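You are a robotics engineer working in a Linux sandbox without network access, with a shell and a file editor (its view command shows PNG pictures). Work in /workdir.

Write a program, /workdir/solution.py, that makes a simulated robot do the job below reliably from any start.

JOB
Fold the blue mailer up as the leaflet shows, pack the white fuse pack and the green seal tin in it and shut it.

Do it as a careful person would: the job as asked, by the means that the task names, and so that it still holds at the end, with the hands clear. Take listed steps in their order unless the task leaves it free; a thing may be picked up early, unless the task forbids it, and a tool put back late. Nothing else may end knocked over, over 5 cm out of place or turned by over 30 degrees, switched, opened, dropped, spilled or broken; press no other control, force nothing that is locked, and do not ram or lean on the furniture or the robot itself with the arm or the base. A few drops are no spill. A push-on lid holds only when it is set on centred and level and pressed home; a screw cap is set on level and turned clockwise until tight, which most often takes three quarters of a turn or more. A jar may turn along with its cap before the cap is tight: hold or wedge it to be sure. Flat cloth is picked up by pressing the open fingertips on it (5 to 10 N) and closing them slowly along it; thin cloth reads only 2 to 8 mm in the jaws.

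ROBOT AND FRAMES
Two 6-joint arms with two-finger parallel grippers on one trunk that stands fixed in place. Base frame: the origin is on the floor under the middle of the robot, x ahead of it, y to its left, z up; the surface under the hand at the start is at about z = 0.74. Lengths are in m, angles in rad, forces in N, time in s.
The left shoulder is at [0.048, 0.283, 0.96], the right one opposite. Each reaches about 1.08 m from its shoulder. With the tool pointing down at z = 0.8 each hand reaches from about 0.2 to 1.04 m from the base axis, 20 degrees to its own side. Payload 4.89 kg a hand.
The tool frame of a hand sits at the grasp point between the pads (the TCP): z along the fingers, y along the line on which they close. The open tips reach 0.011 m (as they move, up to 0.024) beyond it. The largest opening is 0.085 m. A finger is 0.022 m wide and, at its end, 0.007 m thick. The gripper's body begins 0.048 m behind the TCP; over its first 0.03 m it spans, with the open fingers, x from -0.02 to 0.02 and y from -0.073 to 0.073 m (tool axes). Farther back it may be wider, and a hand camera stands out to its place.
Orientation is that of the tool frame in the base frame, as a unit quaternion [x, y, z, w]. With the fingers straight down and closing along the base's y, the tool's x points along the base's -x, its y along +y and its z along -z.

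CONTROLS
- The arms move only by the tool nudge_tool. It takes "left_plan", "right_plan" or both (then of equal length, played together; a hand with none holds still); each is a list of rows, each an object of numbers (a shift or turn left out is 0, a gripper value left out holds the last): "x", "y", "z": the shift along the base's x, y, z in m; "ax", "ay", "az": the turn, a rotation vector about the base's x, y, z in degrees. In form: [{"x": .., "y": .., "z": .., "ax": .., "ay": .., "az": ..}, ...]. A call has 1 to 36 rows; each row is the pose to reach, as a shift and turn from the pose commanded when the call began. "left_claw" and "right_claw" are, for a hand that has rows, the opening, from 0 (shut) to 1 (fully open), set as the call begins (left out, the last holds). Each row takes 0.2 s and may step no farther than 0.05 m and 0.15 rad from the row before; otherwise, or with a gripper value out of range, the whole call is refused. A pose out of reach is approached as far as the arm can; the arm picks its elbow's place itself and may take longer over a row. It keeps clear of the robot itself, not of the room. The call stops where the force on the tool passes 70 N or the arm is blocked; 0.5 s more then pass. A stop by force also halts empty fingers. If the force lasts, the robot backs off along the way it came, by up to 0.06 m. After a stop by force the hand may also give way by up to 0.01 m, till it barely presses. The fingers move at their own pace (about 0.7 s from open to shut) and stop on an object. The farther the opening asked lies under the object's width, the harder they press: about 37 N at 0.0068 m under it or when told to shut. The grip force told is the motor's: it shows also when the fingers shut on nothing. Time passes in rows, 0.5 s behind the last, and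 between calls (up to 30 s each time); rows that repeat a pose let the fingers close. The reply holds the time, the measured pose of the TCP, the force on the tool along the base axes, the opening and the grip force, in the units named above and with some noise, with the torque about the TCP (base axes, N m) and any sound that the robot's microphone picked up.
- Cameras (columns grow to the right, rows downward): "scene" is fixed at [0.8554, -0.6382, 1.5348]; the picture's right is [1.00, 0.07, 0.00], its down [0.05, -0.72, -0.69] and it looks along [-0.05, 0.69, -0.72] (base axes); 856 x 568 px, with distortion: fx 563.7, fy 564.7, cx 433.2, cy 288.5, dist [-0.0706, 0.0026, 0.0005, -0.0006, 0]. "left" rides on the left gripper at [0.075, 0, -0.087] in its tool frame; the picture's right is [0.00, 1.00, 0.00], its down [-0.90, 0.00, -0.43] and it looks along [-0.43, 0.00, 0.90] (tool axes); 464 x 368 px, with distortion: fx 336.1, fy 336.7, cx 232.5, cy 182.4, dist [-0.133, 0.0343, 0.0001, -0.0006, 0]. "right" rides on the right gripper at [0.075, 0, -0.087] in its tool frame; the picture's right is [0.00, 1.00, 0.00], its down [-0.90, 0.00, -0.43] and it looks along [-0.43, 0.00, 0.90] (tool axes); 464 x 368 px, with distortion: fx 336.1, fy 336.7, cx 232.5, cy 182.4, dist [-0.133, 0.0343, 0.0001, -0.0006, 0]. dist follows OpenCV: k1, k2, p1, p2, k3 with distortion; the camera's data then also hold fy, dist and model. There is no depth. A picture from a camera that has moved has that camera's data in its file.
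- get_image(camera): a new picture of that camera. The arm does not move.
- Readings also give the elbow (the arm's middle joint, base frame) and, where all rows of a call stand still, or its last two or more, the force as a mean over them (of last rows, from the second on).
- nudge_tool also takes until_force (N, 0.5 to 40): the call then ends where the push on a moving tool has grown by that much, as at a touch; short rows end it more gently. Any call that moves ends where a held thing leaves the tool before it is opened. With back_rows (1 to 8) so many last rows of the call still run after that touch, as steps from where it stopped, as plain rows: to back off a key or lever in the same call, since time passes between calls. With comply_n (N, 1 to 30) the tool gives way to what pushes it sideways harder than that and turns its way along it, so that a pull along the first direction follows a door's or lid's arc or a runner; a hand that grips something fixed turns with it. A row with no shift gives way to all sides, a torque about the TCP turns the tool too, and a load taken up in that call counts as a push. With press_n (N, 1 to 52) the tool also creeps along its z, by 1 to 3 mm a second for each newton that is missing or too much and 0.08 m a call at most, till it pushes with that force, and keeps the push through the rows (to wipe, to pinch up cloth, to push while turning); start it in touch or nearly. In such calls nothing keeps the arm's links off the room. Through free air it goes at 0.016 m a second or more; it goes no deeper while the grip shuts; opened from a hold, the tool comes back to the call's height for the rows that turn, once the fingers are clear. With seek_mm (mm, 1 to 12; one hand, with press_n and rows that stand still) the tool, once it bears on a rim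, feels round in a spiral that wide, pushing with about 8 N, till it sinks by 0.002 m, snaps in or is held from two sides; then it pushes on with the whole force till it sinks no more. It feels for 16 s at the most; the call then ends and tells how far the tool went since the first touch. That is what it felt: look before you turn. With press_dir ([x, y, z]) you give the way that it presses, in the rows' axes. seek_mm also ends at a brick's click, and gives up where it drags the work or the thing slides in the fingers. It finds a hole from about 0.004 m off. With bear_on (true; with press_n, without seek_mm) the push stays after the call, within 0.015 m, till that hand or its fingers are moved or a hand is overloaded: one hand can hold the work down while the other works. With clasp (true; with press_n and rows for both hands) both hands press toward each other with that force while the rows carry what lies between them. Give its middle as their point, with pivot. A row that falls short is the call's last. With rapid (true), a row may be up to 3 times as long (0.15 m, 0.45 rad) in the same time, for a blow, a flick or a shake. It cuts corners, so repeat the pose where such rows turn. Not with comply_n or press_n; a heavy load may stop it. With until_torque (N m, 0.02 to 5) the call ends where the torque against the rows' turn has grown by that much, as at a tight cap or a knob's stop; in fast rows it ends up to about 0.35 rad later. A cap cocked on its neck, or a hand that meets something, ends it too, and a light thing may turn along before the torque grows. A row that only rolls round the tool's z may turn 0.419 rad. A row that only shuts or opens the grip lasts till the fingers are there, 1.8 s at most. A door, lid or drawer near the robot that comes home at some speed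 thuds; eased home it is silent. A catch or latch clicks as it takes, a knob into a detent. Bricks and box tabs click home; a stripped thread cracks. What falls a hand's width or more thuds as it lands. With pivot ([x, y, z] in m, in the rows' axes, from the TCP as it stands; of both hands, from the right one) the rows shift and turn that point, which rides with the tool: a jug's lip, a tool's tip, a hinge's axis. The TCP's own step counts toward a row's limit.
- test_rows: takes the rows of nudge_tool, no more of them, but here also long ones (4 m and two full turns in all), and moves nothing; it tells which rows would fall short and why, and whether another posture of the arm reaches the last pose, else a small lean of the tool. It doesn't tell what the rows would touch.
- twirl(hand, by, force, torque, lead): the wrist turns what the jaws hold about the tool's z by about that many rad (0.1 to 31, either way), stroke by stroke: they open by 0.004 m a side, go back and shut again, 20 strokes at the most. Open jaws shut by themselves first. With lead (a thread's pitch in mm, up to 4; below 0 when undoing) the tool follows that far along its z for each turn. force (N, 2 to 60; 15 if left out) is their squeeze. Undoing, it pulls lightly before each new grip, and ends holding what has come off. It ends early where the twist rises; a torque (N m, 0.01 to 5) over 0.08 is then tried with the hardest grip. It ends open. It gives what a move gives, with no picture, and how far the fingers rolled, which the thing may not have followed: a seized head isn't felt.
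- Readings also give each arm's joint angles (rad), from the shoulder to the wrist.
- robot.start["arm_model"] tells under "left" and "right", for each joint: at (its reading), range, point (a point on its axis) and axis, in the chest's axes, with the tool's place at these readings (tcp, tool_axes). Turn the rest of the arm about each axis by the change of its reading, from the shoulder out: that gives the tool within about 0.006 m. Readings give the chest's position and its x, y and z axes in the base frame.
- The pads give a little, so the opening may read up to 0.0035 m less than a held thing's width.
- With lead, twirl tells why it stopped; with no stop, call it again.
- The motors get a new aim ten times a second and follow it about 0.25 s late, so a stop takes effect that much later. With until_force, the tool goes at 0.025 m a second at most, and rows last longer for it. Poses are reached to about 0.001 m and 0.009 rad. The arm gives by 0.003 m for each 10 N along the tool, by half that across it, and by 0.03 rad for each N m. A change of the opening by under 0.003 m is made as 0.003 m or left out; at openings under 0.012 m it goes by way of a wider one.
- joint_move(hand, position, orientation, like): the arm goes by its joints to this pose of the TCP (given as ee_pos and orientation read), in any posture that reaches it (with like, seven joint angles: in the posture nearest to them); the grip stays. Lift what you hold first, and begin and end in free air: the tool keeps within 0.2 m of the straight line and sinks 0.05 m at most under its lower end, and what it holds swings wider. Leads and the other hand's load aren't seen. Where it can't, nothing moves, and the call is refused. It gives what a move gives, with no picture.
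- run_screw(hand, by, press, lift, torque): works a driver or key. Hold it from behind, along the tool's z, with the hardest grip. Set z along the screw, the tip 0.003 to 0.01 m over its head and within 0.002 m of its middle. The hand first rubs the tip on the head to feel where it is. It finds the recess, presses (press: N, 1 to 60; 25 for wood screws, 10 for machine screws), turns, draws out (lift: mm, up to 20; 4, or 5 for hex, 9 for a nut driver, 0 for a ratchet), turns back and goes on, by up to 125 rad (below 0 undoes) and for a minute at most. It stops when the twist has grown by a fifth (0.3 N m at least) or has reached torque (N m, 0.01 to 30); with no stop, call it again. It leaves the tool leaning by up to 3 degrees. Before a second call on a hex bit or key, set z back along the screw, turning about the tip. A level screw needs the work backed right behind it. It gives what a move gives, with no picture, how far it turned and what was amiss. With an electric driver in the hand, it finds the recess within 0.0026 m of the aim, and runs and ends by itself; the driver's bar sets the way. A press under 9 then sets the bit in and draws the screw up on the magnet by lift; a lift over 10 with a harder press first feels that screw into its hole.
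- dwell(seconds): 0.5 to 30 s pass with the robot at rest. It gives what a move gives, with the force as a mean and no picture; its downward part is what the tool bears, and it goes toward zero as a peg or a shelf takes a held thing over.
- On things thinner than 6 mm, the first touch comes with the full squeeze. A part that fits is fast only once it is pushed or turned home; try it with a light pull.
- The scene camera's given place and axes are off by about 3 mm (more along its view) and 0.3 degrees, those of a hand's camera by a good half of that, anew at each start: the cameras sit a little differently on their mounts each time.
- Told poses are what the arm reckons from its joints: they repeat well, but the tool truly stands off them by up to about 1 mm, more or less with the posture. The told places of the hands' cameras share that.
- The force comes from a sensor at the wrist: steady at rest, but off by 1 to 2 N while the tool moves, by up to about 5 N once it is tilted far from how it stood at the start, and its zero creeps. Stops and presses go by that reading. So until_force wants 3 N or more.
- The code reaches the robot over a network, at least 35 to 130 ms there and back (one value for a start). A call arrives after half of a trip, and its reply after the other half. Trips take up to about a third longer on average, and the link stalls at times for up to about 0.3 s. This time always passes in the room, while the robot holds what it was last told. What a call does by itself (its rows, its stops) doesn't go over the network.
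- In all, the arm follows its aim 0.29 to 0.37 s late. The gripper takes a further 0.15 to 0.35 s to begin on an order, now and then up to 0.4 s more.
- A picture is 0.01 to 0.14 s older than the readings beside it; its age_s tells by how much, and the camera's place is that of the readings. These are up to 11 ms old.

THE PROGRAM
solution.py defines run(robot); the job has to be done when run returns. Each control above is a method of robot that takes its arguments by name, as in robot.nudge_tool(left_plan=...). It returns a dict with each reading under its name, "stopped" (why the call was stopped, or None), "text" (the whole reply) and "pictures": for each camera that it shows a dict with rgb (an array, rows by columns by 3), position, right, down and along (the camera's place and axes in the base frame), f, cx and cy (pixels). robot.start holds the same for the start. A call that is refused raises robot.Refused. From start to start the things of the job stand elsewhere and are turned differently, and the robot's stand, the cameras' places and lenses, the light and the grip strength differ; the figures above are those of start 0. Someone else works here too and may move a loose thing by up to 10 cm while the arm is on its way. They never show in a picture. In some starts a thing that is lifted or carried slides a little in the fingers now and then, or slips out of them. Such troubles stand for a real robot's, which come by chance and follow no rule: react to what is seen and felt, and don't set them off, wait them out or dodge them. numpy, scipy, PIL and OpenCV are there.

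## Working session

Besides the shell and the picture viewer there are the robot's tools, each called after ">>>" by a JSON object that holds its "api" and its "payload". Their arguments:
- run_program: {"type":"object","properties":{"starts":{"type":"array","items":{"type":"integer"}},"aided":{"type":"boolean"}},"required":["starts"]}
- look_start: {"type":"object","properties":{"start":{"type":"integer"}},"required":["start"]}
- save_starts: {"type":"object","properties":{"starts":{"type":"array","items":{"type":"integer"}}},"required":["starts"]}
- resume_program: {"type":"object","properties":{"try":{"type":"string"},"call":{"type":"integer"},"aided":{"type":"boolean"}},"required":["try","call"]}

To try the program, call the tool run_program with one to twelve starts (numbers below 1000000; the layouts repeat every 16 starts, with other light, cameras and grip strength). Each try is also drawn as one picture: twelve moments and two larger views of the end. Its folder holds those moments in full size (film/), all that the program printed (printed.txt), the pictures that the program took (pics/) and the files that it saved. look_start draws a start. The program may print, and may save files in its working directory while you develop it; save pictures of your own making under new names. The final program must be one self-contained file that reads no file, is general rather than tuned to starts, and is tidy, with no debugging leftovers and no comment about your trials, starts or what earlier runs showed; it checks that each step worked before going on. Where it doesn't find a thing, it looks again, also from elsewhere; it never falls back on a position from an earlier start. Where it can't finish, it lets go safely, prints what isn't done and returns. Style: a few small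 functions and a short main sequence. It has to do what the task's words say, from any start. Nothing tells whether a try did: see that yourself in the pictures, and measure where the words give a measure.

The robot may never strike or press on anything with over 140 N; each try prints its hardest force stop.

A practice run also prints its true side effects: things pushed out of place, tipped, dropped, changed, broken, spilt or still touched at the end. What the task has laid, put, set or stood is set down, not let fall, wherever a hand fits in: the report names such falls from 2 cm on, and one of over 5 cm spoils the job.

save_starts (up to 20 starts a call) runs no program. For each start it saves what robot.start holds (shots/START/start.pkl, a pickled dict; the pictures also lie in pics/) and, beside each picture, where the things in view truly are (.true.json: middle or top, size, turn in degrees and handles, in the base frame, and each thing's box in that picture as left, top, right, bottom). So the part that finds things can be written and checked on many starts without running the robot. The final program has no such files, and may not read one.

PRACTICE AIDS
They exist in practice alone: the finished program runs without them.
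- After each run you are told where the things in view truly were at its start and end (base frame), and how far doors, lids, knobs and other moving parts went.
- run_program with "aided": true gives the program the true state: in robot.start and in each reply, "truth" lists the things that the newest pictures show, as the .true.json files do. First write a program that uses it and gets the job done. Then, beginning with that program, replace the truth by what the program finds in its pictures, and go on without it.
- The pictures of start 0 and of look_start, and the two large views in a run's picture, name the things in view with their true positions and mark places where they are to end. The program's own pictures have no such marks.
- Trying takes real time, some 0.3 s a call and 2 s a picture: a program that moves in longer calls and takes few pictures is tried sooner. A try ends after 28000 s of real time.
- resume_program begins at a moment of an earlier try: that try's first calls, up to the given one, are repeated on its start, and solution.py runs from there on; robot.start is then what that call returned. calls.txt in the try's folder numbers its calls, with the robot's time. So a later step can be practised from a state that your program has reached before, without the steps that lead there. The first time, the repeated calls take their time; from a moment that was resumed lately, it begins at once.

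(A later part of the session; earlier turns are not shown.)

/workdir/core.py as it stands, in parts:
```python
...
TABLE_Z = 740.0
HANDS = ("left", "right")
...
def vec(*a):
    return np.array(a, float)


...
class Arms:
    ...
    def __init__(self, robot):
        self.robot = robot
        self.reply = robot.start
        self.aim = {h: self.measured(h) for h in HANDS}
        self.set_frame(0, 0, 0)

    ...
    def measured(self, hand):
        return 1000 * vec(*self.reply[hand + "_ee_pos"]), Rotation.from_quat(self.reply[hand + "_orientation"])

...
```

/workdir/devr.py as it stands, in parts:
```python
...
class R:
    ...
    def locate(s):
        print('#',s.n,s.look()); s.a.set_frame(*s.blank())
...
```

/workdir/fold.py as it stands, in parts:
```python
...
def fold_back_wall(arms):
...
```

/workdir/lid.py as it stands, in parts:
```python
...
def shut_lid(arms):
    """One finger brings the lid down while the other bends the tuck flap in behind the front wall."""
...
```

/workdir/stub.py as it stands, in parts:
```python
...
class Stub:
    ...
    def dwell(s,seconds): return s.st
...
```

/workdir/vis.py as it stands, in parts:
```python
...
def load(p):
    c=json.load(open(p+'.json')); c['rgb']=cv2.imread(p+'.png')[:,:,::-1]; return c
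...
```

>>> {"api": "run_program", "payload": {"starts": [0,1,5,9,14], "aided": true}}

```text
start 0: the program ran to its end; ended at 680 s after 354 calls; force stops 0; side effects: none; picture: runs/033_start0/film.png
truly, at the start (base frame, m): blue mailer middle [0.848, 0.099, 0.741], turned 125.0 degrees; white fuse pack middle [0.86, 0.373, 0.749], turned 157.0 degrees; blue mailer inside top [0.844, 0.097, 0.743], turned 125.0 degrees; green seal tin middle [0.828, -0.282, 0.749], turned -148.0 degrees; blue mailer left lid wing middle [0.762, -0.094, 0.741], turned to 0.0 degrees (shut 90.0, open 0.0); blue mailer tuck flap middle [0.63, -0.051, 0.741], turned to -0.0 degrees (shut 90.0, open 0.0); blue mailer right back ear middle [0.706, 0.148, 0.741], turned to 0.0 degrees (shut 90.0, open 0.0); blue mailer right inner wall middle [0.735, 0.263, 0.741], turned to 0.0 degrees (shut 90.0, open 0.0); blue mailer right lid wing middle [0.637, 0.088, 0.741], turned to 0.0 degrees (shut 90.0, open 0.0); blue mailer right wall top middle [0.754, 0.235, 0.741], turned to 0.0 degrees (shut 90.0, open 0.0); blue mailer right outer wall middle [0.774, 0.206, 0.741], turned to -0.0 degrees (shut 90.0, open 0.0); blue mailer lid middle [0.7, -0.003, 0.741], turned to -0.0 degrees (shut 90.0, open 0.0); blue mailer left back ear middle [0.843, -0.052, 0.741], turned to 0.0 degrees (shut 90.0, open 0.0); blue mailer back wall middle [0.773, 0.047, 0.741], turned to -0.0 degrees (shut 90.0, open 0.0); blue mailer right front ear middle [0.853, 0.249, 0.741], turned to -0.0 degrees (shut 90.0, open 0.0); blue mailer left inner wall middle [0.961, -0.065, 0.741], turned to 0.0 degrees (shut 90.0, open 0.0)
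truly, at the end (base frame, m): blue mailer middle [0.78, 0.007, 0.741], turned -81.0 degrees; white fuse pack middle [0.77, 0.057, 0.752], turned -169.0 degrees; blue mailer inside top [0.784, 0.008, 0.743], turned -81.0 degrees; green seal tin middle [0.778, -0.017, 0.752], turned -142.0 degrees; blue mailer tuck flap middle [0.725, -0.002, 0.873], turned to 55.2 degrees (shut 90.0, open 0.0); blue mailer left lid wing middle [0.765, 0.093, 0.825], turned to 88.2 degrees (shut 90.0, open 0.0); blue mailer left wall top middle [0.765, 0.101, 0.805], turned to 81.2 degrees (shut 90.0, open 0.0); blue mailer right lid wing middle [0.793, -0.08, 0.825], turned to 88.0 degrees (shut 90.0, open 0.0); blue mailer right wall top middle [0.795, -0.087, 0.805], turned to 81.3 degrees (shut 90.0, open 0.0); blue mailer left outer wall middle [0.765, 0.104, 0.773], turned to 89.6 degrees (shut 90.0, open 0.0); blue mailer left inner wall middle [0.766, 0.097, 0.775], turned to 98.1 degrees (shut 90.0, open 0.0); blue mailer lid middle [0.795, 0.009, 0.842], turned to 48.0 degrees (shut 90.0, open 0.0); blue mailer right outer wall middle [0.796, -0.09, 0.773], turned to 89.6 degrees (shut 90.0, open 0.0); blue mailer right inner wall middle [0.794, -0.083, 0.775], turned to 98.0 degrees (shut 90.0, open 0.0); blue mailer front wall middle [0.722, -0.002, 0.773], turned to 89.6 degrees (shut 90.0, open 0.0); blue mailer back wall middle [0.838, 0.016, 0.773], turned to 90.8 degrees (shut 90.0, open 0.0)
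truly, parts that move: blue mailer left lid wing turns from 90 (shut) to 0 (open) degrees: 0 at the start, 0 to 150.8 on the way, 88.2 at the end; blue mailer tuck flap turns from 90 (shut) to 0 (open) degrees: -0 at the start, -0 to 98.2 on the way, 55.2 at the end; blue mailer right back ear turns from 90 (shut) to 0 (open) degrees: 0 at the start, -33.7 to 156.7 on the way, 89.5 at the end; blue mailer right inner wall turns from 90 (shut) to 0 (open) degrees: 0 at the start, 0 to 110.5 on the way, 98 at the end; blue mailer right lid wing turns from 90 (shut) to 0 (open) degrees: 0 at the start, 0 to 149.2 on the way, 88 at the end; blue mailer right wall top turns from 90 (shut) to 0 (open) degrees: 0 at the start, 0 to 99.5 on the way, 81.3 at the end; blue mailer right outer wall turns from 90 (shut) to 0 (open) degrees: -0 at the start, -0 to 90.4 on the way, 89.6 at the end; blue mailer lid turns from 90 (shut) to 0 (open) degrees: -0 at the start, -9.7 to 77.9 on the way, 48 at the end
# 9 first  (848.0, 99.0, 125.0)
grip white fuse pack 44.6 44.6
parked [785.3 399.7   6.4] 44.6
grip green seal tin 53.6 53.6
parked [ 784.8 -399.8    6.3] 53.6
# 48 drag  (852.0, 31.0, 122.0)
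# 59 drag  (819.0, 69.0, 172.0)
# 70 drag  (789.0, 64.0, -150.0)
# 81 drag  (750.0, 18.0, -94.0)
# 92 drag  (658.0, 3.0, -91.0)
# 109 fold_back_wall Rw=6 (657.0, 3.0, -91.0)
# 124 fold_front_wall Lfe=-15 Rfe=-15 Rw=6 (658.0, 2.0, -90.0)
# 147 fold_earsright Lfe=-15 Rw=6 (659.0, 2.0, -90.0)
# 169 fold_earsleft Rw=6 (660.0, 2.0, -90.0)
# 182 right_wallsleft Rw=6 (660.0, 2.0, -90.0)
   (resumed)
   (resumed)
   SOUND 209 {'heard': 'click, click'}
# 214 fold_side_wallleft Li=99 Lt=81 Rw=6 (661.0, 3.0, -90.0)
   (resumed)
   SOUND 241 {'heard': 'click, click'}
# 246 fold_side_wallright Li=98 Lt=81 Ri=98 Rw=6 Rt=81 (662.0, 2.0, -90.0)
# 251 push_inright F=89 Li=98 Lt=81 Ri=98 Rw=6 Rt=81 (731.0, 3.0, -90.0)
grip white fuse pack 44.6 44.6
stopped in row 15 (left hand): the force on the tool changed by as much as was asked; the commanded pose now lies on the row's line, as far along as the tool got [-28.4   2.4  17.1]
[-50.   1.  12.] -179.0
# 274 packed Li=98 Lt=81 Ri=98 Rw=6 Rt=81 (732.0, 3.0, -90.0)
grip green seal tin 53.6 53.6
stopped in row 15 (right hand): the force on the tool changed by as much as was asked; the commanded pose now lies on the row's line, as far along as the tool got [23.2 -1.6 10.1]
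[24. -2. 12.] -151.0
# 293 packed Li=98 Lt=81 Ri=98 Rw=6 Rt=81 (732.0, 3.0, -90.0)
# 307 wingR Li=98 Lt=81 Ri=98 Rw=87 Rt=81 (733.0, 2.0, -90.0)
# 321 wingL Li=98 Lw=88 Lt=81 Ri=98 Rw=87 Rt=81 (733.0, 2.0, -90.0)
   (resumed)
   (resumed)
# 354 shut Li=98 Lw=88 Lt=81 lid=48 Rw=88 Rt=81 tuck=55 (780.0, 7.0, -81.0)

start 1: the program ran to its end; ended at 683 s after 358 calls; force stops 2, the hardest at 71 N; side effects: none; picture: runs/033_start1/film.png
truly, at the start (base frame, m): blue mailer middle [0.876, -0.017, 0.741], turned 71.0 degrees; white fuse pack middle [0.774, 0.336, 0.749], turned 82.0 degrees; blue mailer inside top [0.872, -0.016, 0.743], turned 71.0 degrees; green seal tin middle [0.655, -0.207, 0.749], turned 48.0 degrees; blue mailer right lid wing middle [0.74, 0.145, 0.741], turned to 0.0 degrees (shut 90.0, open 0.0); blue mailer left lid wing middle [0.67, -0.065, 0.741], turned to 0.0 degrees (shut 90.0, open 0.0); blue mailer right back ear middle [0.83, 0.126, 0.741], turned to 0.0 degrees (shut 90.0, open 0.0); blue mailer left back ear middle [0.753, -0.104, 0.741], turned to 0.0 degrees (shut 90.0, open 0.0); blue mailer tuck flap middle [0.625, 0.067, 0.741], turned to -0.0 degrees (shut 90.0, open 0.0); blue mailer left inner wall middle [0.812, -0.206, 0.741], turned to 0.0 degrees (shut 90.0, open 0.0); blue mailer lid middle [0.706, 0.04, 0.741], turned to -0.0 degrees (shut 90.0, open 0.0); blue mailer left wall top middle [0.823, -0.174, 0.741], turned to 0.0 degrees (shut 90.0, open 0.0); blue mailer right inner wall middle [0.939, 0.171, 0.741], turned to 0.0 degrees (shut 90.0, open 0.0); blue mailer left outer wall middle [0.834, -0.141, 0.741], turned to -0.0 degrees (shut 90.0, open 0.0); blue mailer right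 outer wall middle [0.917, 0.106, 0.741], turned to -0.0 degrees (shut 90.0, open 0.0); blue mailer back wall middle [0.79, 0.011, 0.741], turned to -0.0 degrees (shut 90.0, open 0.0)
truly, at the end (base frame, m): blue mailer middle [0.68, 0.012, 0.741], turned -80.0 degrees; white fuse pack middle [0.673, 0.063, 0.752], turned 11.0 degrees; blue mailer right front ear middle [0.651, -0.091, 0.779], turned to 87.4 degrees (shut 90.0, open 0.0); blue mailer left front ear middle [0.619, 0.099, 0.779], turned to 87.0 degrees (shut 90.0, open 0.0); blue mailer right lid wing middle [0.693, -0.076, 0.78], turned to 87.2 degrees (shut 90.0, open 0.0); blue mailer left lid wing middle [0.664, 0.098, 0.78], turned to 88.4 degrees (shut 90.0, open 0.0); blue mailer left inner wall middle [0.646, 0.208, 0.742], turned to -0.0 degrees (shut 90.0, open 0.0); blue mailer right inner wall middle [0.713, -0.185, 0.742], turned to -0.0 degrees (shut 90.0, open 0.0); blue mailer left wall top middle [0.652, 0.174, 0.742], turned to -0.0 degrees (shut 90.0, open 0.0); blue mailer right wall top middle [0.707, -0.151, 0.742], turned to 0.1 degrees (shut 90.0, open 0.0); blue mailer right back ear middle [0.727, -0.076, 0.771], turned to 91.3 degrees (shut 90.0, open 0.0); blue mailer left back ear middle [0.695, 0.11, 0.771], turned to 91.0 degrees (shut 90.0, open 0.0); blue mailer left outer wall middle [0.658, 0.14, 0.742], turned to 0.2 degrees (shut 90.0, open 0.0); blue mailer right outer wall middle [0.701, -0.117, 0.742], turned to 0.0 degrees (shut 90.0, open 0.0); blue mailer lid middle [0.679, 0.011, 0.804], turned to 88.6 degrees (shut 90.0, open 0.0); blue mailer tuck flap middle [0.623, 0.002, 0.775], turned to 89.7 degrees (shut 90.0, open 0.0)
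truly, parts that move: blue mailer right lid wing turns from 90 (shut) to 0 (open) degrees: 0 at the start, 0 to 149.3 on the way, 87.2 at the end; blue mailer left lid wing turns from 90 (shut) to 0 (open) degrees: 0 at the start, 0 to 151.4 on the way, 88.4 at the end; blue mailer right back ear turns from 90 (shut) to 0 (open) degrees: 0 at the start, -38.3 to 156.6 on the way, 91.3 at the end; blue mailer left back ear turns from 90 (shut) to 0 (open) degrees: 0 at the start, -38.3 to 156.5 on the way, 91 at the end; blue mailer tuck flap turns from 90 (shut) to 0 (open) degrees: -0 at the start, -0.9 to 116.4 on the way, 89.7 at the end; blue mailer left inner wall turns from 90 (shut) to 0 (open) degrees: 0 at the start, 0 to 0 on the way, -0 at the end; blue mailer lid turns from 90 (shut) to 0 (open) degrees: -0 at the start, -12 to 90 on the way, 88.6 at the end; blue mailer left wall top turns from 90 (shut) to 0 (open) degrees: 0 at the start, 0 to 0.2 on the way, -0 at the end
# 9 first  (876.0, -17.0, 71.0)
grip white fuse pack 44.7 44.7
parked [724.9 399.8   6.8] 44.699999999999996
grip green seal tin 53.5 53.5
parked [ 724.7 -399.9    6.6] 53.5
# 47 drag  (798.0, -17.0, 72.0)
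# 58 drag  (759.0, -72.0, 10.0)
# 69 drag  (721.0, -61.0, -35.0)
# 80 drag  (688.0, -9.0, -94.0)
# 91 drag  (588.0, 2.0, -90.0)
# 101 drag  (596.0, 0.0, -90.0)
# 117 fold_back_wall Rw=4 (594.0, 1.0, -89.0)
   STOP right hand out of reach, approached as far as the arm can: row 21 (row 21: the arm would meet the robot's body; short by 0.01 m and 0.105 rad)
   STOP right hand out of reach, approached as far as the arm can: row 1 (row 1: the arm would meet the robot's body; short by 0.004 m and 0.017 rad)
# 131 fold_front_wall F=71 Lbe=-20 Rw=4 (617.0, 3.0, -80.0)
# 152 fold_earsright Rw=4 (618.0, 3.0, -81.0)
# 175 fold_earsleft Rw=4 (619.0, 3.0, -80.0)
# 188 right_wallsleft Rw=4 (619.0, 3.0, -80.0)
   STOP left hand out of reach, approached as far as the arm can: row 11 (row 11: the arm would meet the robot's body; short by 0.013 m and 0.07 rad)
   STOP left hand out of reach, approached as far as the arm can: row 1 (row 1: the arm would meet the robot's body; short by 0.012 m and 0.035 rad)
# 218 fold_side_wallleft Rw=4 (619.0, 3.0, -80.0)
   STOP stopped in row 16 (right hand): the force on the tool passed its limit at 70 N (the readings are from after the stop); the commanded pose is now the measured one
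   STOP stopped in row 4 (right hand): the force on the tool passed its limit at 71 N (the readings are from after the stop); the commanded pose is now the measured one
# 248 fold_side_wallright Rw=4 (620.0, 2.0, -80.0)
# 253 push_inright F=72 Rw=4 (695.0, 15.0, -80.0)
grip white fuse pack 44.7 44.7
stopped in row 15 (left hand): the force on the tool changed by as much as was asked; the commanded pose now lies on the row's line, as far along as the tool got [-27.2   2.2   8.9]
[-51.4   2.   12. ] 11.0
# 276 packed Rw=4 (695.0, 15.0, -80.0)
grip green seal tin 53.5 53.5
stopped in row 15 (right hand): the force on the tool changed by as much as was asked; the commanded pose now lies on the row's line, as far along as the tool got [23.5 -1.4  9.4]
[23. -2. 12.] 57.0
# 295 packed Rw=4 (695.0, 15.0, -80.0)
# 309 wingR Rw=87 (691.0, 15.0, -80.0)
# 323 wingL Lw=88 Rw=87 (687.0, 14.0, -80.0)
   (resumed)
   (resumed)
   (resumed)
# 358 shut Lw=88 Rw=87 (680.0, 12.0, -80.0)

start 5: the program ran to its end; ended at 631 s after 326 calls; force stops 1, the hardest at 70 N; side effects: kit box on the floor; kit seals was dropped, not set down; kit fuses was dropped, not set down; white fuse pack was let fall 72 cm into its place; green seal tin was let fall 72 cm into its place; picture: runs/033_start5/film.png
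truly, at the start (base frame, m): blue mailer middle [0.772, -0.091, 0.741], turned -108.0 degrees; white fuse pack middle [0.659, 0.23, 0.749], turned -142.0 degrees; blue mailer inside top [0.776, -0.092, 0.743], turned -108.0 degrees; green seal tin middle [0.697, -0.495, 0.749], turned 142.0 degrees; blue mailer left front ear middle [0.725, 0.052, 0.741], turned to -0.0 degrees (shut 90.0, open 0.0); blue mailer right front ear middle [0.65, -0.179, 0.741], turned to -0.0 degrees (shut 90.0, open 0.0); blue mailer right inner wall middle [0.711, -0.28, 0.741], turned to 0.0 degrees (shut 90.0, open 0.0); blue mailer front wall middle [0.686, -0.063, 0.741], turned to 0.0 degrees (shut 90.0, open 0.0); blue mailer right wall top middle [0.722, -0.248, 0.741], turned to 0.0 degrees (shut 90.0, open 0.0); blue mailer left wall top middle [0.823, 0.066, 0.741], turned to 0.0 degrees (shut 90.0, open 0.0); blue mailer left outer wall middle [0.812, 0.033, 0.741], turned to -0.0 degrees (shut 90.0, open 0.0); blue mailer left inner wall middle [0.833, 0.099, 0.741], turned to 0.0 degrees (shut 90.0, open 0.0); blue mailer right outer wall middle [0.732, -0.215, 0.741], turned to -0.0 degrees (shut 90.0, open 0.0); blue mailer right back ear middle [0.82, -0.234, 0.741], turned to 0.0 degrees (shut 90.0, open 0.0); blue mailer left back ear middle [0.894, -0.003, 0.741], turned to 0.0 degrees (shut 90.0, open 0.0); blue mailer back wall middle [0.858, -0.119, 0.741], turned to -0.0 degrees (shut 90.0, open 0.0)
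truly, at the end (base frame, m): blue mailer middle [0.469, -0.045, 0.004], turned -91.0 degrees; white fuse pack middle [0.471, -0.017, 0.015], turned 179.0 degrees; blue mailer inside top [0.473, -0.045, 0.005], turned -91.0 degrees; green seal tin middle [0.465, -0.074, 0.014], turned 135.0 degrees
truly, parts that move: blue mailer left front ear turns from 90 (shut) to 0 (open) degrees: -0 at the start, -1.1 to 0.1 on the way, -0.9 at the end; blue mailer right front ear turns from 90 (shut) to 0 (open) degrees: -0 at the start, -1.1 to 31 on the way, 11.5 at the end; blue mailer right inner wall turns from 90 (shut) to 0 (open) degrees: 0 at the start, 0 to 0.1 on the way, 0.1 at the end; blue mailer front wall turns from 90 (shut) to 0 (open) degrees: 0 at the start, -1.6 to 134.7 on the way, 78.1 at the end; blue mailer right wall top turns from 90 (shut) to 0 (open) degrees: 0 at the start, 0 to 0.2 on the way, 0.1 at the end; blue mailer left wall top turns from 90 (shut) to 0 (open) degrees: 0 at the start, -0.2 to 28.2 on the way, 9.1 at the end; blue mailer left outer wall turns from 90 (shut) to 0 (open) degrees: -0 at the start, -0 to 2.3 on the way, 2.1 at the end; blue mailer left inner wall turns from 90 (shut) to 0 (open) degrees: 0 at the start, -5.9 to 7.7 on the way, -1.5 at the end
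# 9 first  (772.0, -91.0, -108.0)
grip white fuse pack 44.9 44.9
parked [725.2 399.9   6.4] 44.900000000000006
# 34 drag  (693.0, 19.0, -108.0)
# 45 drag  (691.0, 1.0, -87.0)
# 56 drag  (588.0, -1.0, -90.0)
# 66 drag  (595.0, 0.0, -90.0)
# 82 fold_back_wall B=10 (567.0, 13.0, -92.0)
   STOP right hand out of reach, approached as far as the arm can: row 21 (row 21: the arm would meet the robot's body; short by 0.006 m and 0.052 rad)
   STOP right hand out of reach, approached as far as the arm can: row 1 (row 1: the arm would meet the robot's body; short by 0.005 m and 0.035 rad)
# 96 fold_front_wall B=11 F=80 (581.0, 12.0, -84.0)
# 117 fold_earsright B=4 F=79 Rbe=67 Rfe=12 (573.0, 14.0, -93.0)
   STOP stopped in row 3 (right hand): the force on the tool passed its limit at 70 N (the readings are from after the stop); the commanded pose is now the measured one
   SOUND 137 {'heard': 'thud'}
# 140 fold_earsleft  (470.0, -45.0, -91.0)
# 155 right_wallsleft  (470.0, -45.0, -91.0)
   STOP left hand out of reach, approached as far as the arm can: row 7 (row 7: the arm would meet the robot's body; short by 0.021 m and 0.122 rad)
   STOP left hand out of reach, approached as far as the arm can: row 1 (row 1: the arm would meet the robot's body; short by 0.012 m and 0.052 rad)
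# 187 fold_side_wallleft  (470.0, -45.0, -91.0)
   STOP right hand out of reach, approached as far as the arm can: row 7 (row 7: the arm would meet the robot's body; short by 0.025 m and 0.157 rad)
   STOP right hand out of reach, approached as far as the arm can: row 3 (row 3: the arm would meet the robot's body; short by 0.013 m and 0.052 rad)
# 219 fold_side_wallright  (470.0, -45.0, -91.0)
# 224 push_inright  (470.0, -45.0, -91.0)
grip white fuse pack 44.9 44.9
None [-28.   2.   6.]
   SOUND 236 {'heard': 'thud'}
[ -28.     0.5 -725. ] 179.0
# 247 packed  (469.0, -45.0, -91.0)
grip green seal tin 54.0 54.0
None [24. -2.  6.]
   SOUND 259 {'heard': 'thud'}
[  29.1   -3.5 -726. ] 135.0
# 266 packed  (469.0, -45.0, -91.0)
# 280 wingR  (469.0, -45.0, -91.0)
# 294 wingL  (469.0, -45.0, -91.0)
   STOP right hand out of reach, approached as far as the arm can: row 23 (row 23: the arm would meet the robot's body; short by 0.005 m and 0.017 rad)
   STOP right hand out of reach, approached as far as the arm can: row 1 (row 1: the arm would meet the robot's body; short by 0.005 m and 0.07 rad)
# 326 shut  (469.0, -45.0, -91.0)

start 9: the program ran to its end; ended at 658 s after 344 calls; force stops 3, the hardest at 85 N; side effects: none; picture: runs/033_start9/film.png
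truly, at the start (base frame, m): blue mailer middle [0.868, -0.032, 0.741], turned 127.0 degrees; white fuse pack middle [0.705, 0.282, 0.749], turned 61.0 degrees; blue mailer inside top [0.865, -0.035, 0.743], turned 127.0 degrees; green seal tin middle [0.825, -0.389, 0.749], turned 158.0 degrees; blue mailer tuck flap middle [0.658, -0.193, 0.741], turned to -0.0 degrees (shut 90.0, open 0.0); blue mailer left lid wing middle [0.792, -0.229, 0.741], turned to 0.0 degrees (shut 90.0, open 0.0); blue mailer lid middle [0.726, -0.141, 0.741], turned to -0.0 degrees (shut 90.0, open 0.0); blue mailer right inner wall middle [0.748, 0.126, 0.741], turned to 0.0 degrees (shut 90.0, open 0.0); blue mailer right back ear middle [0.724, 0.01, 0.741], turned to 0.0 degrees (shut 90.0, open 0.0); blue mailer right lid wing middle [0.658, -0.054, 0.741], turned to 0.0 degrees (shut 90.0, open 0.0); blue mailer right wall top middle [0.768, 0.099, 0.741], turned to 0.0 degrees (shut 90.0, open 0.0); blue mailer right outer wall middle [0.79, 0.071, 0.741], turned to -0.0 degrees (shut 90.0, open 0.0); blue mailer left back ear middle [0.871, -0.183, 0.741], turned to 0.0 degrees (shut 90.0, open 0.0); blue mailer back wall middle [0.796, -0.087, 0.741], turned to -0.0 degrees (shut 90.0, open 0.0); blue mailer right front ear middle [0.866, 0.118, 0.741], turned to -0.0 degrees (shut 90.0, open 0.0); blue mailer left outer wall middle [0.947, -0.136, 0.741], turned to -0.0 degrees (shut 90.0, open 0.0)
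truly, at the end (base frame, m): blue mailer middle [0.685, 0.007, 0.741], turned -85.0 degrees; blue mailer right front ear middle [0.648, -0.092, 0.779], turned to 88.0 degrees (shut 90.0, open 0.0); blue mailer left front ear middle [0.632, 0.099, 0.779], turned to 86.2 degrees (shut 90.0, open 0.0); blue mailer right lid wing middle [0.691, -0.081, 0.779], turned to 87.5 degrees (shut 90.0, open 0.0); blue mailer left lid wing middle [0.677, 0.094, 0.779], turned to 89.3 degrees (shut 90.0, open 0.0); blue mailer right inner wall middle [0.701, -0.192, 0.742], turned to -0.0 degrees (shut 90.0, open 0.0); blue mailer right wall top middle [0.698, -0.158, 0.742], turned to 0.3 degrees (shut 90.0, open 0.0); blue mailer right back ear middle [0.724, -0.085, 0.771], turned to 90.7 degrees (shut 90.0, open 0.0); blue mailer left inner wall middle [0.668, 0.205, 0.742], turned to 0.0 degrees (shut 90.0, open 0.0); blue mailer left wall top middle [0.671, 0.171, 0.742], turned to -0.1 degrees (shut 90.0, open 0.0); blue mailer left back ear middle [0.709, 0.102, 0.771], turned to 94.4 degrees (shut 90.0, open 0.0); blue mailer right outer wall middle [0.695, -0.123, 0.741], turned to 0.0 degrees (shut 90.0, open 0.0); blue mailer lid middle [0.684, 0.007, 0.802], turned to 89.8 degrees (shut 90.0, open 0.0); blue mailer left outer wall middle [0.674, 0.136, 0.742], turned to 0.3 degrees (shut 90.0, open 0.0); blue mailer front wall middle [0.615, 0.001, 0.771], turned to 70.2 degrees (shut 90.0, open 0.0); blue mailer tuck flap middle [0.628, 0.002, 0.772], turned to 89.3 degrees (shut 90.0, open 0.0)
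truly, parts that move: blue mailer tuck flap turns from 90 (shut) to 0 (open) degrees: -0 at the start, -0.8 to 115 on the way, 89.3 at the end; blue mailer left lid wing turns from 90 (shut) to 0 (open) degrees: 0 at the start, 0 to 151.1 on the way, 89.3 at the end; blue mailer lid turns from 90 (shut) to 0 (open) degrees: -0 at the start, -11.4 to 90 on the way, 89.8 at the end; blue mailer right inner wall turns from 90 (shut) to 0 (open) degrees: 0 at the start, 0 to 0.1 on the way, -0 at the end; blue mailer right back ear turns from 90 (shut) to 0 (open) degrees: 0 at the start, -35.3 to 155.9 on the way, 90.7 at the end; blue mailer right lid wing turns from 90 (shut) to 0 (open) degrees: 0 at the start, 0 to 149.8 on the way, 87.5 at the end; blue mailer right wall top turns from 90 (shut) to 0 (open) degrees: 0 at the start, 0 to 1 on the way, 0.3 at the end; blue mailer right outer wall turns from 90 (shut) to 0 (open) degrees: -0 at the start, -0 to 0.1 on the way, 0 at the end
# 9 first  (868.0, -32.0, 127.0)
grip white fuse pack 45.2 45.2
parked [724.5 399.9   6.5] 45.199999999999996
# 34 drag  (788.0, 35.0, 128.0)
# 45 drag  (760.0, 68.0, 172.0)
# 56 drag  (737.0, 67.0, -154.0)
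# 67 drag  (692.0, 25.0, -97.0)
# 78 drag  (608.0, 7.0, -93.0)
# 88 drag  (597.0, 0.0, -90.0)
# 104 fold_back_wall Rw=6 (594.0, 0.0, -90.0)
   STOP right hand out of reach, approached as far as the arm can: row 21 (row 21: the arm would meet the robot's body; short by 0.011 m and 0.105 rad)
   STOP right hand out of reach, approached as far as the arm can: row 1 (row 1: the arm would meet the robot's body; short by 0.005 m and 0.017 rad)
# 118 fold_front_wall F=71 Lbe=-18 Rw=6 (617.0, 2.0, -81.0)
# 139 fold_earsright Rw=6 (619.0, 2.0, -82.0)
# 161 fold_earsleft Rw=6 (620.0, 2.0, -82.0)
# 174 right_wallsleft Rw=6 (620.0, 2.0, -81.0)
   STOP left hand out of reach, approached as far as the arm can: row 12 (row 12: the arm would meet the robot's body; short by 0.008 m and 0.052 rad)
# 204 fold_side_wallleft Rw=5 (622.0, 2.0, -83.0)
   STOP stopped in row 18 (right hand): the force on the tool passed its limit at 70 N (the readings are from after the stop); the commanded pose is now the measured one
   STOP stopped in row 4 (right hand): the force on the tool passed its limit at 85 N (the readings are from after the stop); the commanded pose is now the measured one
   STOP stopped in row 3 (right hand): the force on the tool passed its limit at 70 N (the readings are from after the stop); the commanded pose is now the measured one
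# 235 fold_side_wallright Rw=5 (624.0, 2.0, -83.0)
# 240 push_inright F=71 Rw=5 (697.0, 10.0, -84.0)
grip white fuse pack 44.9 44.9
stopped in row 15 (left hand): the force on the tool changed by as much as was asked; the commanded pose now lies on the row's line, as far along as the tool got [-27.6   2.1   9.5]
[-51.1   1.4  12. ] 7.0
# 263 packed Rw=5 (697.0, 10.0, -84.0)
grip green seal tin 53.4 53.4
stopped in row 15 (right hand): the force on the tool changed by as much as was asked; the commanded pose now lies on the row's line, as far along as the tool got [24.1 -1.5  9.4]
[24.  -1.5 12. ] 164.0
# 282 packed Rw=5 (697.0, 10.0, -84.0)
# 296 wingR Rw=88 (693.0, 10.0, -84.0)
# 310 wingL Lw=88 Rw=88 (689.0, 9.0, -84.0)
   (resumed)
   (resumed)
# 344 shut Lbe=94 Lw=89 lid=90 Rw=88 (685.0, 7.0, -85.0)

start 14: the program ran to its end; ended at 621 s after 367 calls; force stops 1, the hardest at 70 N; side effects: kit box on the floor; kit seals on the floor; kit seals was dropped, not set down; kit fuses was dropped, not set down; white fuse pack was let fall 71 cm into its place; green seal tin was let fall 76 cm into its place; picture: runs/033_start14/film.png
truly, at the start (base frame, m): blue mailer middle [0.791, -0.071, 0.741], turned 27.0 degrees; white fuse pack middle [0.986, 0.371, 0.749], turned -4.0 degrees; blue mailer inside top [0.789, -0.068, 0.743], turned 27.0 degrees; green seal tin middle [0.72, -0.294, 0.749], turned 106.0 degrees; blue mailer left front ear middle [0.724, -0.206, 0.741], turned to -0.0 degrees (shut 90.0, open 0.0); blue mailer left inner wall middle [0.614, -0.163, 0.741], turned to 0.0 degrees (shut 90.0, open 0.0); blue mailer left wall top middle [0.644, -0.147, 0.741], turned to -0.0 degrees (shut 90.0, open 0.0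); blue mailer left outer wall middle [0.675, -0.131, 0.741], turned to -0.0 degrees (shut 90.0, open 0.0); blue mailer front wall middle [0.832, -0.152, 0.741], turned to 0.0 degrees (shut 90.0, open 0.0); blue mailer left back ear middle [0.642, -0.048, 0.741], turned to 0.0 degrees (shut 90.0, open 0.0); blue mailer back wall middle [0.749, 0.009, 0.741], turned to -0.0 degrees (shut 90.0, open 0.0); blue mailer right front ear middle [0.939, -0.095, 0.741], turned to -0.0 degrees (shut 90.0, open 0.0)
truly, at the end (base frame, m): blue mailer middle [0.294, -0.191, 0.029], turned -67.0 degrees; white fuse pack middle [0.292, -0.181, 0.042], turned 30.0 degrees; blue mailer inside top [0.29, -0.192, 0.028], turned -67.0 degrees; green seal tin middle [0.361, -0.382, 0.017], turned 121.0 degrees
truly, parts that move: blue mailer left front ear turns from 90 (shut) to 0 (open) degrees: -0 at the start, -0 to 0.3 on the way, 0.2 at the end; blue mailer left inner wall turns from 90 (shut) to 0 (open) degrees: 0 at the start, 0 to 0.1 on the way, 0 at the end; blue mailer left wall top turns from 90 (shut) to 0 (open) degrees: -0 at the start, -0 to 0.2 on the way, 0.2 at the end; blue mailer left outer wall turns from 90 (shut) to 0 (open) degrees: -0 at the start, -0 to 0.6 on the way, 0.6 at the end; blue mailer front wall turns from 90 (shut) to 0 (open) degrees: 0 at the start, -0.3 to 0.3 on the way, -0.2 at the end; blue mailer left back ear turns from 90 (shut) to 0 (open) degrees: 0 at the start, 0 to 1.1 on the way, 0 at the end; blue mailer back wall turns from 90 (shut) to 0 (open) degrees: -0 at the start, -0.8 to 10.9 on the way, 0.7 at the end; blue mailer right front ear turns from 90 (shut) to 0 (open) degrees: -0 at the start, -0 to 0.2 on the way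, 0.2 at the end
he robot's body; short by 0.021 m and 0.0 rad)
right hand out of reach, approached as far as the arm can: row 1 (row 1: the arm would meet the robot's body; short by 0.004 m and 0.0 rad) [201.6  -6.4  32.7]
   SOUND 300 {'heard': 'thud'}
[ 202.7  -16.9 -723. ] 121.0
   STOP right hand out of reach, approached as far as the arm can: row 5 (row 5: the arm would meet the robot's body; short by 0.017 m and 0.07 rad)
# 307 packed  (294.0, -191.0, -67.0)
   STOP right hand out of reach, approached as far as the arm can: row 12 (row 12: the arm would meet the other arm; short by 0.005 m and 0.035 rad)
# 321 wingR  (294.0, -191.0, -67.0)
   STOP left hand out of reach, approached as far as the arm can: row 8 (row 8: the arm would meet the robot's body; short by 0.02 m and 0.105 rad)
   STOP left hand out of reach, approached as far as the arm can: row 1 (row 1: the arm would meet the robot's body; short by 0.023 m and 0.052 rad)
   STOP right hand out of reach, approached as far as the arm can: row 17 (row 17: the arm would meet the other arm; short by 0.015 m and 0.14 rad)
# 335 wingL  (294.0, -191.0, -67.0)
   STOP right hand out of reach, approached as far as the arm can: row 9 (row 9: the arm would meet the robot's body; short by 0.002 m and 0.052 rad)
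   STOP right hand out of reach, approached as far as the arm can: row 1 (row 1: the arm would meet the robot's body; short by 0.004 m and 0.087 rad)
   STOP right hand out of reach, approached as far as the arm can: row 1 (row 1: the arm would meet the robot's body; short by 0.011 m and 0.07 rad)
   STOP right hand out of reach, approached as far as the arm can: row 2 (row 2: the arm would meet the robot's body; short by 0.008 m and 0.087 rad)
   STOP right hand out of reach, approached as far as the arm can: row 1 (row 1: the arm would meet the robot's body; short by 0.005 m and 0.07 rad)
   STOP right hand out of reach, approached as far as the arm can: row 1 (row 1: the arm would meet the robot's body; short by 0.004 m and 0.052 rad)
   STOP right hand out of reach, approached as far as the arm can: row 1 (row 1: the arm would meet the robot's body; short by 0.005 m and 0.052 rad)
   STOP right hand out of reach, approached as far as the arm can: row 1 (row 1: the arm would meet the robot's body; short by 0.005 m and 0.0 rad)
   STOP right hand out of reach, approached as far as the arm can: row 7 (row 7: the arm would meet the robot's body; short by 0.031 m and 0.105 rad)
# 367 shut  (294.0, -191.0, -67.0)
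```

```bash
cd /workdir
grep -v "STOP" runs/033_start14/printed.txt | head -16; cat > dl.py <<'E'
import pickle,numpy as np,cv2
def data(run): return pickle.load(open(f'/workdir/runs/{run}/data.pk','rb'))
def bgr(d): return np.ascontiguousarray(d['pic']['rgb'][:,:,::-1])
def sheet(ims,cols,name='view/a.png',scale=1):
    ims=[cv2.resize(i,None,fx=scale,fy=scale,interpolation=cv2.INTER_AREA) for i in ims]; ims=ims+[ims[0]*0]*(-len(ims)%cols)
    cv2.imwrite('/workdir/'+name,np.vstack([np.hstack(ims[i:i+cols]) for i in range(0,len(ims),cols)]))
E
python3 -c "
from dl import *
D=data('033_start0'); print([(i,d['tag'],d['cam'][0]) for i,d in enumerate(D)])
ims=[]
for s in (0,5,9):
    D=data(f'033_start{s}'); ims+=[bgr(d) for d in D[:6]]
sheet(ims,6,scale=.55)
"
```

```text
# 9 first  (791.0, -71.0, 27.0)
grip white fuse pack 45.3 45.3
parked [725.  399.7   6.2] 45.3
grip green seal tin 53.9 53.9
parked [ 724.9 -400.2    6.3] 53.900000000000006
# 48 drag  (773.0, -50.0, 28.0)
# 58 drag  (752.0, -70.0, -10.0)
# 69 drag  (702.0, -41.0, -64.0)
# 80 drag  (687.0, -5.0, -94.0)
# 91 drag  (589.0, 2.0, -89.0)
# 101 drag  (595.0, 0.0, -91.0)
   SOUND 114 {'heard': 'thud'}
# 117 fold_back_wall  (292.0, -190.0, -67.0)
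# 133 fold_front_wall  (292.0, -190.0, -67.0)
# 157 fold_earsright  (292.0, -190.0, -67.0)
# 181 fold_earsleft  (292.0, -190.0, -67.0)
[(0, 'survey1', 'l'), (1, 'survey1', 'r'), (2, 'survey2', 'l'), (3, 'survey2', 'r'), (4, 'first', 'l'), (5, 'first', 'r'), (6, 'hover110', 'l'), (7, 'hover50', 'l'), (8, 'held', 'l'), (9, 'parked', 'l'), (10, 'hover110', 'r'), (11, 'hover50', 'r'), (12, 'held', 'r'), (13, 'parked', 'r'), (14, 'drag', 'l'), (15, 'drag', 'r'), (16, 'drag', 'l'), (17, 'drag', 'r'), (18, 'drag', 'l'), (19, 'drag', 'r'), (20, 'drag', 'l'), (21, 'drag', 'r'), (22, 'drag', 'l'), (23, 'drag', 'r'), (24, 'fold_back_wall', 'l'), (25, 'fold_back_wall', 'r'), (26, 'fold_front_wall', 'l'), (27, 'fold_front_wall', 'r'), (28, 'fold_earsright', 'l'), (29, 'fold_earsright', 'r'), (30, 'fold_earsleft', 'l'), (31, 'fold_earsleft', 'r'), (32, 'right_wallsleft', 'l'), (33, 'right_wallsleft', 'r'), (34, 'fold_side_wallleft', 'l'), (35, 'fold_side_wallleft', 'r'), (36, 'fold_side_wallright', 'l'), (37, 'fold_side_wallright', 'r'), (38, 'push_inright', 'l'), (39, 'push_inright', 'r'), (40, 'hover110', 'l'), (41, 'hover50', 'l'), (42, 'held', 'l'), (43, 'inside', 'l'), (44, 'packed', 'l'), (45, 'packed', 'r'), (46, 'hover110', 'r'), (47, 'hover50', 'r'), (48, 'held', 'r'), (49, 'inside', 'r'), (50, 'packed', 'l'), (51, 'packed', 'r'), (52, 'wingR', 'l'), (53, 'wingR', 'r'), (54, 'wingL', 'l'), (55, 'wingL', 'r'), (56, 'shut', 'l'), (57, 'shut', 'r')]
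```

View /workdir/view/a.png

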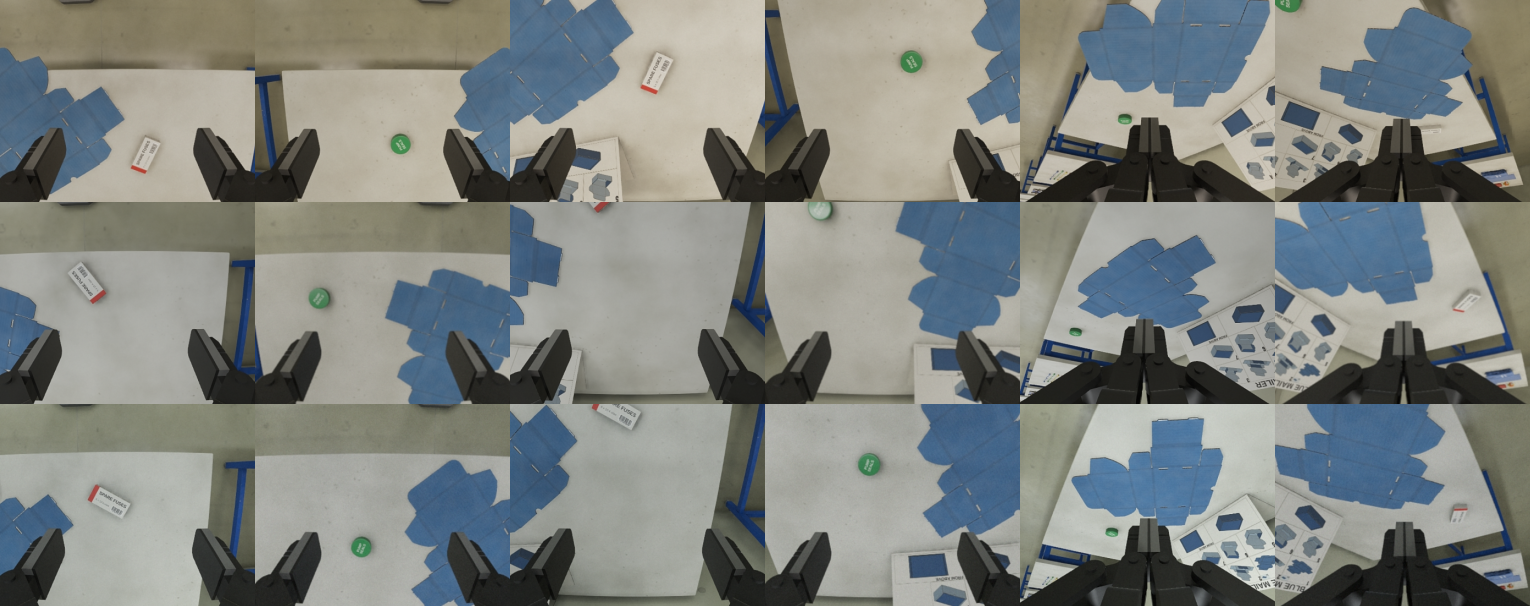

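```bash
cd /workdir; cat > eyes.py <<'E'
import cv2
from scipy.optimize import least_squares
from core import *


class View:
    """One picture, with points given in mm from the base frame's origin and heights above the table."""

    def __init__(self, picture):
        self.rgb = np.float32(picture["rgb"])
        self.eye = 1000 * vec(*picture["position"]) - [0, 0, TABLE_Z]
        self.axes = np.array([picture["right"], picture["down"], picture["along"]])
        self.matrix = np.array([[picture["f"], 0, picture["cx"]], [0, picture["fy"], picture["cy"]], [0, 0, 1]])
        self.dist = vec(*picture["dist"])

    def project(self, points):
        """Pixel coordinates; far outside the picture for points that are out of view."""
        seen = (points - self.eye) @ self.axes.T
        flat = seen[..., :2] / np.maximum(seen[..., 2:], 1)
        r = np.minimum((flat ** 2).sum(-1, keepdims=True), 1.5)
        return flat * (1 + self.dist[0] * r + self.dist[1] * r * r) * np.diag(self.matrix)[:2] + self.matrix[:2, 2]

    def on_plane(self, pixels, height):
        flat = cv2.undistortPoints(np.float64(pixels).reshape(-1, 1, 2), self.matrix, self.dist)[:, 0]
        rays = np.c_[flat, np.ones(len(flat))] @ self.axes
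        return self.eye[:2] + rays[:, :2] * (height - self.eye[2]) / rays[:, 2:]

    def sample(self, image, points, outside=np.nan):
        pixels = np.float32(self.project(points))
        return cv2.remap(np.float32(image), pixels[..., 0], pixels[..., 1], cv2.INTER_LINEAR, borderValue=[outside] * 4)


def grid(xs, ys, height=0.0):
    return np.stack(np.broadcast_arrays(xs[:, None], ys[None, :], height), -1)
E
python3 -c "
from dl import *; from eyes import *
for s in (0,1,5,9,14):
    D=data(f'033_start{s}'); out=[]
    for d,g in ((D[0],1),(D[1],-1)):
        v=View(d['pic']); xs=np.arange(500,760,1.)
        for y0 in (250,350,450):
            G=v.sample(v.rgb[...,2],grid(xs,g*np.arange(y0-50,y0+50,4.))); p=np.nanmedian(G,1); st=p[4:]-p[:-4]; k=np.nanargmax(st); out.append((xs[k+2],int(st[k])))
    print(s,out)
"
```

```text
0 [(np.float64(628.0), 87), (np.float64(628.0), 89), (np.float64(629.0), 35), (np.float64(628.0), 89), (np.float64(628.0), 76), (np.float64(630.0), 28)]
1 [(np.float64(578.0), 40), (np.float64(578.0), 41), (np.float64(577.0), 34), (np.float64(581.0), 33), (np.float64(581.0), 37), (np.float64(582.0), 33)]
5 [(np.float64(578.0), 50), (np.float64(578.0), 49), (np.float64(577.0), 48), (np.float64(581.0), 32), (np.float64(581.0), 38), (np.float64(581.0), 31)]
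9 [(np.float64(577.0), 49), (np.float64(577.0), 49), (np.float64(577.0), 53), (np.float64(581.0), 36), (np.float64(581.0), 38), (np.float64(581.0), 36)]
14 [(np.float64(584.0), 49), (np.float64(584.0), 53), (np.float64(584.0), 48), (np.float64(581.0), 34), (np.float64(581.0), 36), (np.float64(581.0), 31)]
```

```bash
cd /workdir; cp solution.py collect.py
cat > solution.py <<'E'
import sys; sys.path.insert(0,'/workdir')
from devr import *
from fold import *
def run(robot):
    r=R(robot,looks=True,cams=('scene',)); a=r.a
    a.reply=robot.dwell(seconds=.5); a.aim={h:a.measured(h) for h in HANDS}
    r.locate(); fold_back_wall(a)
E
sed -i 's/self.reply = robot.start$/self.reply = robot.start if "left_ee_pos" in robot.start else robot.dwell(seconds=0.5)/' core.py; sed -n 95,118p runs/033_start14/calls.txt | tr '\n' ';'
```

```text
95 125.9 s nudge_tool;96 127.2 s nudge_tool;97 128.3 s nudge_tool;98 129.4 s nudge_tool;99 131.7 s nudge_tool;100 131.8 s get_image;101 131.8 s get_image;102 136.9 s nudge_tool;103 139.2 s nudge_tool;104 141.3 s nudge_tool;105 144.4 s nudge_tool;106 145.6 s nudge_tool;107 146.8 s nudge_tool;108 147.8 s nudge_tool;109 152.3 s nudge_tool;110 154.4 s nudge_tool;111 158.9 s nudge_tool;112 171.4 s dwell;113 176.7 s nudge_tool;114 178.0 s nudge_tool;115 181.8 s nudge_tool;116 181.8 s get_image;117 181.8 s get_image;118 185.6 s nudge_tool;
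```

>>> {"api": "resume_program", "payload": {"try": "033_start14", "call": 101, "aided": true}}

```text
start 14: the program ran to its end; ended at 183 s after 25 calls; force stops 1, the hardest at 70 N; side effects: kit box on the floor; picture: runs/034_start14/film.png
truly, at the start (base frame, m): blue mailer middle [0.791, -0.071, 0.741], turned 27.0 degrees; white fuse pack middle [0.986, 0.371, 0.749], turned -4.0 degrees; blue mailer inside top [0.789, -0.068, 0.743], turned 27.0 degrees; green seal tin middle [0.72, -0.294, 0.749], turned 106.0 degrees; blue mailer left front ear middle [0.724, -0.206, 0.741], turned to -0.0 degrees (shut 90.0, open 0.0); blue mailer left inner wall middle [0.614, -0.163, 0.741], turned to 0.0 degrees (shut 90.0, open 0.0); blue mailer left wall top middle [0.644, -0.147, 0.741], turned to -0.0 degrees (shut 90.0, open 0.0); blue mailer left outer wall middle [0.675, -0.131, 0.741], turned to -0.0 degrees (shut 90.0, open 0.0); blue mailer front wall middle [0.832, -0.152, 0.741], turned to 0.0 degrees (shut 90.0, open 0.0); blue mailer left back ear middle [0.642, -0.048, 0.741], turned to 0.0 degrees (shut 90.0, open 0.0); blue mailer back wall middle [0.749, 0.009, 0.741], turned to -0.0 degrees (shut 90.0, open 0.0); blue mailer right front ear middle [0.939, -0.095, 0.741], turned to -0.0 degrees (shut 90.0, open 0.0)
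truly, at the end (base frame, m): blue mailer middle [0.643, -0.094, 0.002], turned -98.0 degrees; white fuse pack middle [0.725, 0.4, 0.749], turned 0.0 degrees; blue mailer inside top [0.647, -0.095, 0.004], turned -98.0 degrees; green seal tin middle [0.725, -0.4, 0.749], turned 106.0 degrees
truly, parts that move: blue mailer left front ear turns from 90 (shut) to 0 (open) degrees: -0 at the start, -0 to 0.3 on the way, 0.2 at the end; blue mailer left inner wall turns from 90 (shut) to 0 (open) degrees: 0 at the start, 0 to 0.1 on the way, 0 at the end; blue mailer left wall top turns from 90 (shut) to 0 (open) degrees: -0 at the start, -0 to 0.2 on the way, -0 at the end; blue mailer left outer wall turns from 90 (shut) to 0 (open) degrees: -0 at the start, -0.4 to 0.7 on the way, -0.4 at the end; blue mailer front wall turns from 90 (shut) to 0 (open) degrees: 0 at the start, -0.2 to 0.3 on the way, -0.2 at the end; blue mailer left back ear turns from 90 (shut) to 0 (open) degrees: 0 at the start, 0 to 1.1 on the way, 0.1 at the end; blue mailer back wall turns from 90 (shut) to 0 (open) degrees: -0 at the start, -0.7 to 14.1 on the way, 1.1 at the end; blue mailer right front ear turns from 90 (shut) to 0 (open) degrees: -0 at the start, -0 to 0.2 on the way, 0.1 at the end
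# 1  box(595.0, 0.0, -91.0) t0
4 seesaw l[-1  1  0] r[1 2 3]  box(595.0, 0.0, -91.0) t11
6 under l[ 0  1 -1] r[1 2 2]  box(594.0, 1.0, -90.0) t12
8 off l[ 0  1 -1] r[0 2 2]  box(594.0, 1.0, -90.0) t12
12 held l[-2  1 18] r[0 1 1] B=7 lid=3 Rw=10 box(594.0, 1.0, -90.0) t3
14 raised l[ -3 -27  28] r[4 5 7] B=13 lid=5 Rw=12 box(583.0, 1.0, -90.0) t58
   STOP stopped in row 9 (left hand): the force on the tool passed its limit at 70 N (the readings are from after the stop); the commanded pose is now the measured one
16 135 l[ 1 -6 -1] r[0 2 2] B=9 lid=4 Rw=6 box(573.0, 10.0, -91.0) t68
18 over l[ -2 -15   0] r[0 3 3] B=14 lid=4 Rw=11 box(576.0, 10.0, -90.0) t79
20 set l[ -1 -15   0] r[0 3 3] B=14 lid=4 Rw=11 box(576.0, 10.0, -90.0) t79
   SOUND 24 {'heard': 'thud'}
24 back wall l[0 0 1] r[0 1 0]  box(643.0, -94.0, -98.0) t1
```

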